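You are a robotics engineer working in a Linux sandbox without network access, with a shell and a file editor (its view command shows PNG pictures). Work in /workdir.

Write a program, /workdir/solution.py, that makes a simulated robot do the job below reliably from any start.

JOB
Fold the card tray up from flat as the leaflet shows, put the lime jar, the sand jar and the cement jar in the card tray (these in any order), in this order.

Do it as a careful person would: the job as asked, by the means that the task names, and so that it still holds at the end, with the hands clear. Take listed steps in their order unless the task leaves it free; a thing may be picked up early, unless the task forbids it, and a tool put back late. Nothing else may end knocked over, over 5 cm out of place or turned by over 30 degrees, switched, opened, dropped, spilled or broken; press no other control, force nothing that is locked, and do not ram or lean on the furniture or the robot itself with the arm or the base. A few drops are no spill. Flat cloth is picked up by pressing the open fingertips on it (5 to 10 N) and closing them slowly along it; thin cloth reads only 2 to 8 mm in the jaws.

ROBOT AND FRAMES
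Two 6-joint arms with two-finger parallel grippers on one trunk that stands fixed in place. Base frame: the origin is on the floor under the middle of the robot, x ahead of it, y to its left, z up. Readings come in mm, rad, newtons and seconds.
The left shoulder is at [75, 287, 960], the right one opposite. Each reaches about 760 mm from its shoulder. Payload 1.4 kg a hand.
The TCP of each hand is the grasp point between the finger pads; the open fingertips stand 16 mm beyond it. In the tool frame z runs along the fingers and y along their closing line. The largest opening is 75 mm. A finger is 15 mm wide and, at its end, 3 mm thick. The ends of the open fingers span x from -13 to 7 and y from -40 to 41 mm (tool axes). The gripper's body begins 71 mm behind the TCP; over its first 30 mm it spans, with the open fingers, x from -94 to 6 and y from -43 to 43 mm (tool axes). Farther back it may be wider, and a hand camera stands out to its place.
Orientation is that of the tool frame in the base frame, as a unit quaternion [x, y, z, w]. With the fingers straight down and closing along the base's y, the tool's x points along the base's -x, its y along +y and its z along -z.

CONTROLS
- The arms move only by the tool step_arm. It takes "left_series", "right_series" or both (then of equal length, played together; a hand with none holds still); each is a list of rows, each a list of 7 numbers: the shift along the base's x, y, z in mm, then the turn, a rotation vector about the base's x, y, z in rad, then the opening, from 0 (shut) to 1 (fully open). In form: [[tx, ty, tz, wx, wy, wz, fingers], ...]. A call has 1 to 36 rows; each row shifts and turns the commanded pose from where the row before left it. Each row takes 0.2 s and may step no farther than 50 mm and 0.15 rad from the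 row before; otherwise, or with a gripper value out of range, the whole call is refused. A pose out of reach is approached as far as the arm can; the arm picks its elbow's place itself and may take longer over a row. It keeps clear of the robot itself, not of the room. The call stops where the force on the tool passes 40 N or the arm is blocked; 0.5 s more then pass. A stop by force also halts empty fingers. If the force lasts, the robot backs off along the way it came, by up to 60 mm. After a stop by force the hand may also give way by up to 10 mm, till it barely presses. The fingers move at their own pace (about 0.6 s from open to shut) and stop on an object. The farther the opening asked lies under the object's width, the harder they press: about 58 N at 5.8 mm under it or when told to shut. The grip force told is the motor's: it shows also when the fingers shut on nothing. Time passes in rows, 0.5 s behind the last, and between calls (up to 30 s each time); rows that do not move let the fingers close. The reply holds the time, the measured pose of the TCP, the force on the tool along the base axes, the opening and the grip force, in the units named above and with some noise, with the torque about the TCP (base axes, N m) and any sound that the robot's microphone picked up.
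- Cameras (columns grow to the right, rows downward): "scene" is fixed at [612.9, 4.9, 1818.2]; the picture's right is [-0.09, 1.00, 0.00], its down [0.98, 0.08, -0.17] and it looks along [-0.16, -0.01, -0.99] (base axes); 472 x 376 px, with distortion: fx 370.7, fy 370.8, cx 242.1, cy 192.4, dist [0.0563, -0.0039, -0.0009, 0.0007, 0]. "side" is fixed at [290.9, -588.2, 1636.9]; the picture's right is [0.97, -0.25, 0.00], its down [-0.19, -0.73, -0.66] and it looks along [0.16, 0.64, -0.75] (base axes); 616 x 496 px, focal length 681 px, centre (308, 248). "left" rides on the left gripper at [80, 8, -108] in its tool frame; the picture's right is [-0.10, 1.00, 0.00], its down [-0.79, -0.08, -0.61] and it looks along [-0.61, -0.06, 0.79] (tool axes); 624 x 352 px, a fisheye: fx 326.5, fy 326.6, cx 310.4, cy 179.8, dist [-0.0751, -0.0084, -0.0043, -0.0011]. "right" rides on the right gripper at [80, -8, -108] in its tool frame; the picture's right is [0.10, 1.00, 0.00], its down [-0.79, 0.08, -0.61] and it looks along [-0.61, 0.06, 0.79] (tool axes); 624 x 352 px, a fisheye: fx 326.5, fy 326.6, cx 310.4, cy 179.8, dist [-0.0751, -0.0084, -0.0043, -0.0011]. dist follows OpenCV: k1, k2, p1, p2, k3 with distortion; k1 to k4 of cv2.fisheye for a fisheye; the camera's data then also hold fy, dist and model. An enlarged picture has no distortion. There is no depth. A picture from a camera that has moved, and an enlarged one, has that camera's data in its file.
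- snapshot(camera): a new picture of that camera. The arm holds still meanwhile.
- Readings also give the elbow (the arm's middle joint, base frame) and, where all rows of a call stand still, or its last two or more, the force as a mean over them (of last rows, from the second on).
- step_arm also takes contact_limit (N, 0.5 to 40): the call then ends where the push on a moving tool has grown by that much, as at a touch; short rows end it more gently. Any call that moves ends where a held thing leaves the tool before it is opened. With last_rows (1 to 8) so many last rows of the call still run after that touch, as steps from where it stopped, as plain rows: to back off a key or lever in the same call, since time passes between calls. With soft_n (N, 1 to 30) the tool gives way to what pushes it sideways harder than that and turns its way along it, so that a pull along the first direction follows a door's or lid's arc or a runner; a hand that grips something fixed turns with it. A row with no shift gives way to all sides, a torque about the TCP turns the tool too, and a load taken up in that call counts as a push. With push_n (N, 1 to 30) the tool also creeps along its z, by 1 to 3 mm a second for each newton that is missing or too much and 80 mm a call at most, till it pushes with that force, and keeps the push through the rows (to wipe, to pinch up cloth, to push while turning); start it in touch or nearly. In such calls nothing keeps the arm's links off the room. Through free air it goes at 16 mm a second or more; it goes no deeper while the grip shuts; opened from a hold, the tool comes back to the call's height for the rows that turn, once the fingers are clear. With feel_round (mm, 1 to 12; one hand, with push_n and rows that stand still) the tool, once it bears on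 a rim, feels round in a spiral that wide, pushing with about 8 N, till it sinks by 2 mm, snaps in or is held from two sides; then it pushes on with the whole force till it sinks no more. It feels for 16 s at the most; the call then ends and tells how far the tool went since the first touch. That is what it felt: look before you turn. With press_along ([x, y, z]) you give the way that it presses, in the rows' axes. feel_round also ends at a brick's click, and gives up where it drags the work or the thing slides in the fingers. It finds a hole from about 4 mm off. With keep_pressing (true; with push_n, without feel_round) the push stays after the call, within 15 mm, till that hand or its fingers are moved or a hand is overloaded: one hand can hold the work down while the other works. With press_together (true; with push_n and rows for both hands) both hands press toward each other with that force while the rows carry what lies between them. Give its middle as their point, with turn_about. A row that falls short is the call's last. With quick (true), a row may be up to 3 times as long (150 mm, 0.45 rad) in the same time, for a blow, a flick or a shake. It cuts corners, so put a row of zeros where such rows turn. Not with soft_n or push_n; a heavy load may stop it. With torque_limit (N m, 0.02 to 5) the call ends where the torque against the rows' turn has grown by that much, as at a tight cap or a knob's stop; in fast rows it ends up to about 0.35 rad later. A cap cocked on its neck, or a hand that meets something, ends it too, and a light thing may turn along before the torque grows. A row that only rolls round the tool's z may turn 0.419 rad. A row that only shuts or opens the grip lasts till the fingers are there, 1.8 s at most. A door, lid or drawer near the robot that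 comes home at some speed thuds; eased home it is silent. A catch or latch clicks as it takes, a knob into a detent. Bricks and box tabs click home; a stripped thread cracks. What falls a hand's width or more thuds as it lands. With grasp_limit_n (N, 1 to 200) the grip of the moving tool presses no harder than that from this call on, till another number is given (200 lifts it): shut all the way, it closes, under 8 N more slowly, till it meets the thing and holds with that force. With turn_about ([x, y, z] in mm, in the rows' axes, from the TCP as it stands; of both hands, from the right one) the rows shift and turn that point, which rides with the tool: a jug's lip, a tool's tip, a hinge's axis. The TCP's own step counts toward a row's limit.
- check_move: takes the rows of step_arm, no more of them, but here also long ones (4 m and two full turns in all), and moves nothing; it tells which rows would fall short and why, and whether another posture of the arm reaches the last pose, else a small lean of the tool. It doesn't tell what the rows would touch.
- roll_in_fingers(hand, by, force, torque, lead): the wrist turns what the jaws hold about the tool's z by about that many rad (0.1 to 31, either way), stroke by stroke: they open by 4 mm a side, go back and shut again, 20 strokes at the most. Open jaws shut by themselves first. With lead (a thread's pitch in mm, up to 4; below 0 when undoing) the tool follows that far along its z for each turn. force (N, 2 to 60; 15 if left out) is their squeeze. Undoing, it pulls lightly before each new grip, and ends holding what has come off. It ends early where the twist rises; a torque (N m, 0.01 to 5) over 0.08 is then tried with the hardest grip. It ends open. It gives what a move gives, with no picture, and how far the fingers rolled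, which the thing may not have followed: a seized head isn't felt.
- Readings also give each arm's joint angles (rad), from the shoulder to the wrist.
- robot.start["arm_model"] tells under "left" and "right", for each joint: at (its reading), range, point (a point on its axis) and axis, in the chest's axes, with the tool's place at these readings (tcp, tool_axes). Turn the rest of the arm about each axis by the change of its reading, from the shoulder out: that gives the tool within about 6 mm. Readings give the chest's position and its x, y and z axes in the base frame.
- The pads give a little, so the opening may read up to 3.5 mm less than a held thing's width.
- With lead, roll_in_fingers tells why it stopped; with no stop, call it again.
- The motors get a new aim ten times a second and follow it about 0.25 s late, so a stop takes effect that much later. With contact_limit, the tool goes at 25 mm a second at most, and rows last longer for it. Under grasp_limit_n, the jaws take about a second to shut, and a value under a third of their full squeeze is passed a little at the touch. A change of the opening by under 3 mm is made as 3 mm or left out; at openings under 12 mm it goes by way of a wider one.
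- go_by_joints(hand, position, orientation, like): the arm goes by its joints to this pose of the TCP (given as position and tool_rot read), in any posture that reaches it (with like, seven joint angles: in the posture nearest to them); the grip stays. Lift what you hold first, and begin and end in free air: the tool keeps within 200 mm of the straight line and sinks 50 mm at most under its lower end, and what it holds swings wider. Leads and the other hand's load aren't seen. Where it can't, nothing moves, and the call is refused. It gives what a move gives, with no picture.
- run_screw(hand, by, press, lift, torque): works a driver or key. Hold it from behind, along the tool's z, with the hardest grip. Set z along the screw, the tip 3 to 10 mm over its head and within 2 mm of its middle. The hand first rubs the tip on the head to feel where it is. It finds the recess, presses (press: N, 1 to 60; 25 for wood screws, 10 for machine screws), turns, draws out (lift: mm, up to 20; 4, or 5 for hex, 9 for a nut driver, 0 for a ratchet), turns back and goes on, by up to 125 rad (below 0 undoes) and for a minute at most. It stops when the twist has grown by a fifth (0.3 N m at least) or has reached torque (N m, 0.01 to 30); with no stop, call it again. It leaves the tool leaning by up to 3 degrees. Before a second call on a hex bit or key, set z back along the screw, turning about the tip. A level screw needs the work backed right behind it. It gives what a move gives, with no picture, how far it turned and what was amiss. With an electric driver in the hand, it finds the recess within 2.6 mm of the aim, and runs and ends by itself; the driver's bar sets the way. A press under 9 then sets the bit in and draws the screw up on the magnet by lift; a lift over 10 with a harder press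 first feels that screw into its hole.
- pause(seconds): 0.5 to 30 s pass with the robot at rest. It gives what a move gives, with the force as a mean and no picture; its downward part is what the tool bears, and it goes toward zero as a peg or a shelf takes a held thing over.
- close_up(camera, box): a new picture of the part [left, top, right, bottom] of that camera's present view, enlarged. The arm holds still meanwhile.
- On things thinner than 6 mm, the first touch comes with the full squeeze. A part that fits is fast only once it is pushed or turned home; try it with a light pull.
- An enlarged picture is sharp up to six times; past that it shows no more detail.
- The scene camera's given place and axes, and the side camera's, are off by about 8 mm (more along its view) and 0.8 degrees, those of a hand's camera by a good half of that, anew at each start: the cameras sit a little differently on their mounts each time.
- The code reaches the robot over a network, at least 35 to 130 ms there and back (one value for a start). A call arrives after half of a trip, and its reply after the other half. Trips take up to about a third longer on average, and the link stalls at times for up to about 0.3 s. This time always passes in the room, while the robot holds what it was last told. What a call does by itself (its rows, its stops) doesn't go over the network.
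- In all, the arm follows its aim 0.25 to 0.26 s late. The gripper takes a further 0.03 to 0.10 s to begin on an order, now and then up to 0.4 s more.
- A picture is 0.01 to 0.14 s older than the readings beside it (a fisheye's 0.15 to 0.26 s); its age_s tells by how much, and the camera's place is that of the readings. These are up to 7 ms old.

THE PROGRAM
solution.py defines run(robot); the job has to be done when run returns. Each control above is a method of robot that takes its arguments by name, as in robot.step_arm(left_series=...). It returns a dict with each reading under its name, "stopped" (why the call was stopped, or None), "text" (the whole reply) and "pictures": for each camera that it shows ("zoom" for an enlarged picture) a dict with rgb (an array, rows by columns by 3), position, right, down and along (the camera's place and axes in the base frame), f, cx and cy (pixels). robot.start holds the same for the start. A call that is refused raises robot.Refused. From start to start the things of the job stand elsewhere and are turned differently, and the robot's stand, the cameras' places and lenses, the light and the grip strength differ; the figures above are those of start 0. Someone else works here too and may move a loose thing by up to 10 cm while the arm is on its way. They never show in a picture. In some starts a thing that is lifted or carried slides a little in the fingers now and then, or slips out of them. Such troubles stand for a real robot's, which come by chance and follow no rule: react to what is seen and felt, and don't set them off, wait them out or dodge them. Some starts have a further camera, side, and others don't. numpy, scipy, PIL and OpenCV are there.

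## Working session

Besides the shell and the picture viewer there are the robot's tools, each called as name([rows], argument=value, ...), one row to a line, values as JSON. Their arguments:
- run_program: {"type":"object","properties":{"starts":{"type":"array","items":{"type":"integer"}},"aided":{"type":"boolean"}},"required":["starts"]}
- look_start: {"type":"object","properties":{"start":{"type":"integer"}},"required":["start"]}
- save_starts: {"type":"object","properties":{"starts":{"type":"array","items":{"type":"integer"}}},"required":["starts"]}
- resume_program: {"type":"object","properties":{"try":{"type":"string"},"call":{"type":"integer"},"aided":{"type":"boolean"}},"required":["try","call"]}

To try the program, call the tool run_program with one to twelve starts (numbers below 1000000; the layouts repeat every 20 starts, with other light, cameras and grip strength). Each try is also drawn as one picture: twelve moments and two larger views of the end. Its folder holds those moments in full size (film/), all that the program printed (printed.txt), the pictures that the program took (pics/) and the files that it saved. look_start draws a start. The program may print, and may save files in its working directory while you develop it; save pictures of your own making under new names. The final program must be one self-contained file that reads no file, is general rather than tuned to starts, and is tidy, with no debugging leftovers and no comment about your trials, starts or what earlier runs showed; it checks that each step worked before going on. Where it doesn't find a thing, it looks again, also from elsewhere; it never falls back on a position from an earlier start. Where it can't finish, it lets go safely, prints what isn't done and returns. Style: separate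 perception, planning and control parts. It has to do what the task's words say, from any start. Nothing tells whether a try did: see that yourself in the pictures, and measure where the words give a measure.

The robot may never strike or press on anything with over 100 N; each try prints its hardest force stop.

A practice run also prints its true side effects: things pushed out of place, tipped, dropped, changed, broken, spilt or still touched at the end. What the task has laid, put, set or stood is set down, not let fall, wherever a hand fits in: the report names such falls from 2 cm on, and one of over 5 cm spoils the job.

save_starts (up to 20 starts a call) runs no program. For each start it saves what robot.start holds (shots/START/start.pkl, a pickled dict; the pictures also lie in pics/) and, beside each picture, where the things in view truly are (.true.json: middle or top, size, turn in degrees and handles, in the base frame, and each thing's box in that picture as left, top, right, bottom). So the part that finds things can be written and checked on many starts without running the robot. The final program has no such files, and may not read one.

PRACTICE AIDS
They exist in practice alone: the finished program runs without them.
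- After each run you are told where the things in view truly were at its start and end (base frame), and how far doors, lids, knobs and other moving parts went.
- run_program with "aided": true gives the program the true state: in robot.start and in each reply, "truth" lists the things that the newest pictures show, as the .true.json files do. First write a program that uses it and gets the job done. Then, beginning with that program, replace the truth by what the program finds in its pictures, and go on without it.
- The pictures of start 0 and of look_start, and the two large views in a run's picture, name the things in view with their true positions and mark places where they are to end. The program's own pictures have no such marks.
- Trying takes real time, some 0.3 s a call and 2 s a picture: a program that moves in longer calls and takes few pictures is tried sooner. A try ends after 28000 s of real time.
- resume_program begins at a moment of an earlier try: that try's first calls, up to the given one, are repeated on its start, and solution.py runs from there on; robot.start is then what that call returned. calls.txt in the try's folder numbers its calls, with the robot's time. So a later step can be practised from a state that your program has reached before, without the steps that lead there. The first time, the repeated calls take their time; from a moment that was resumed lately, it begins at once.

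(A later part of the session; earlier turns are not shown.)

View /tmp/ends104.png

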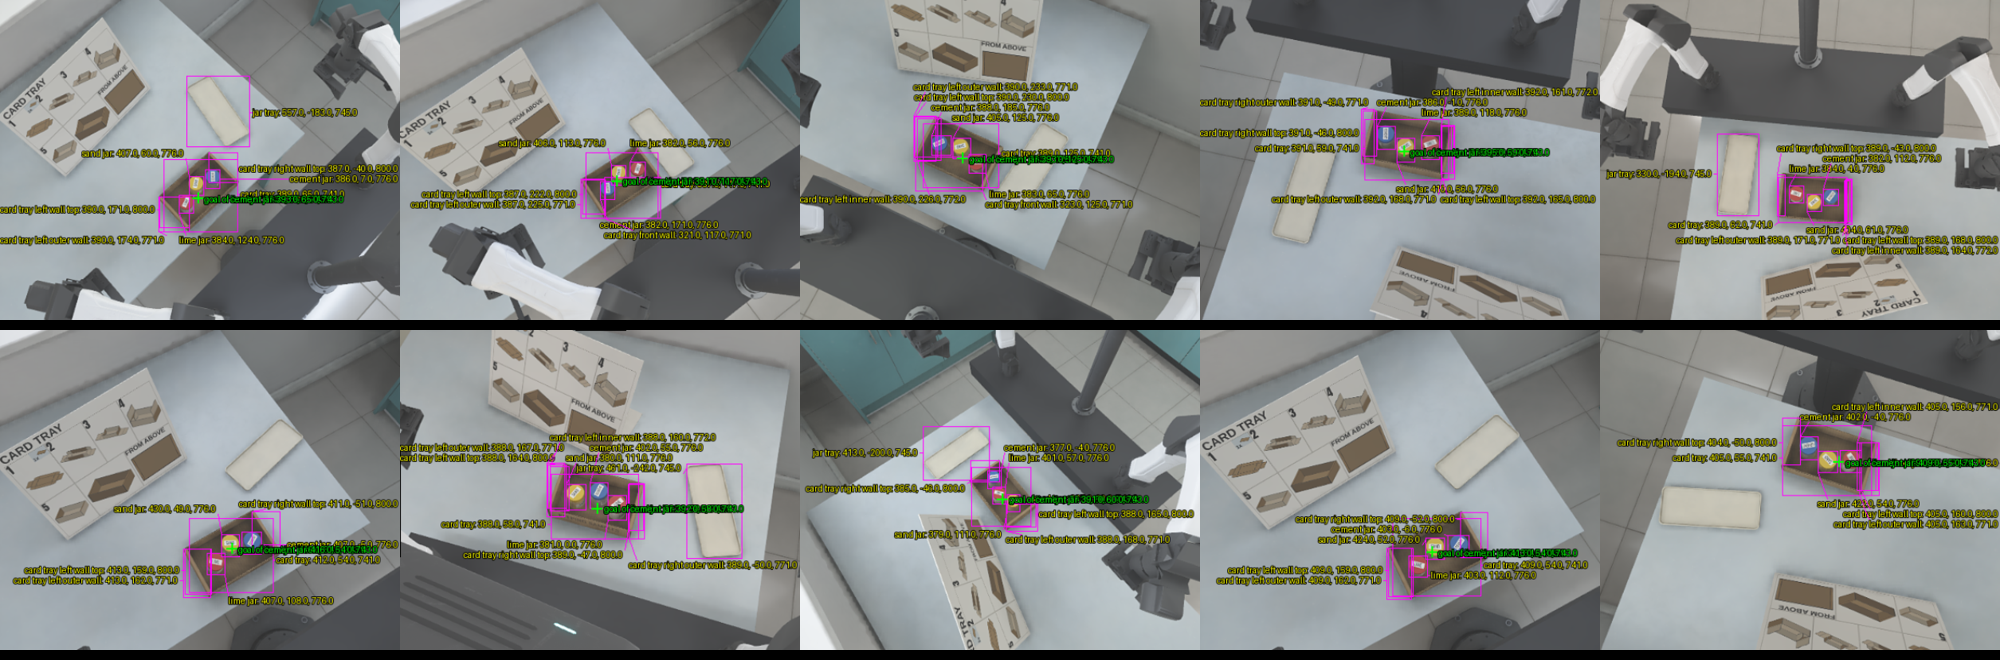

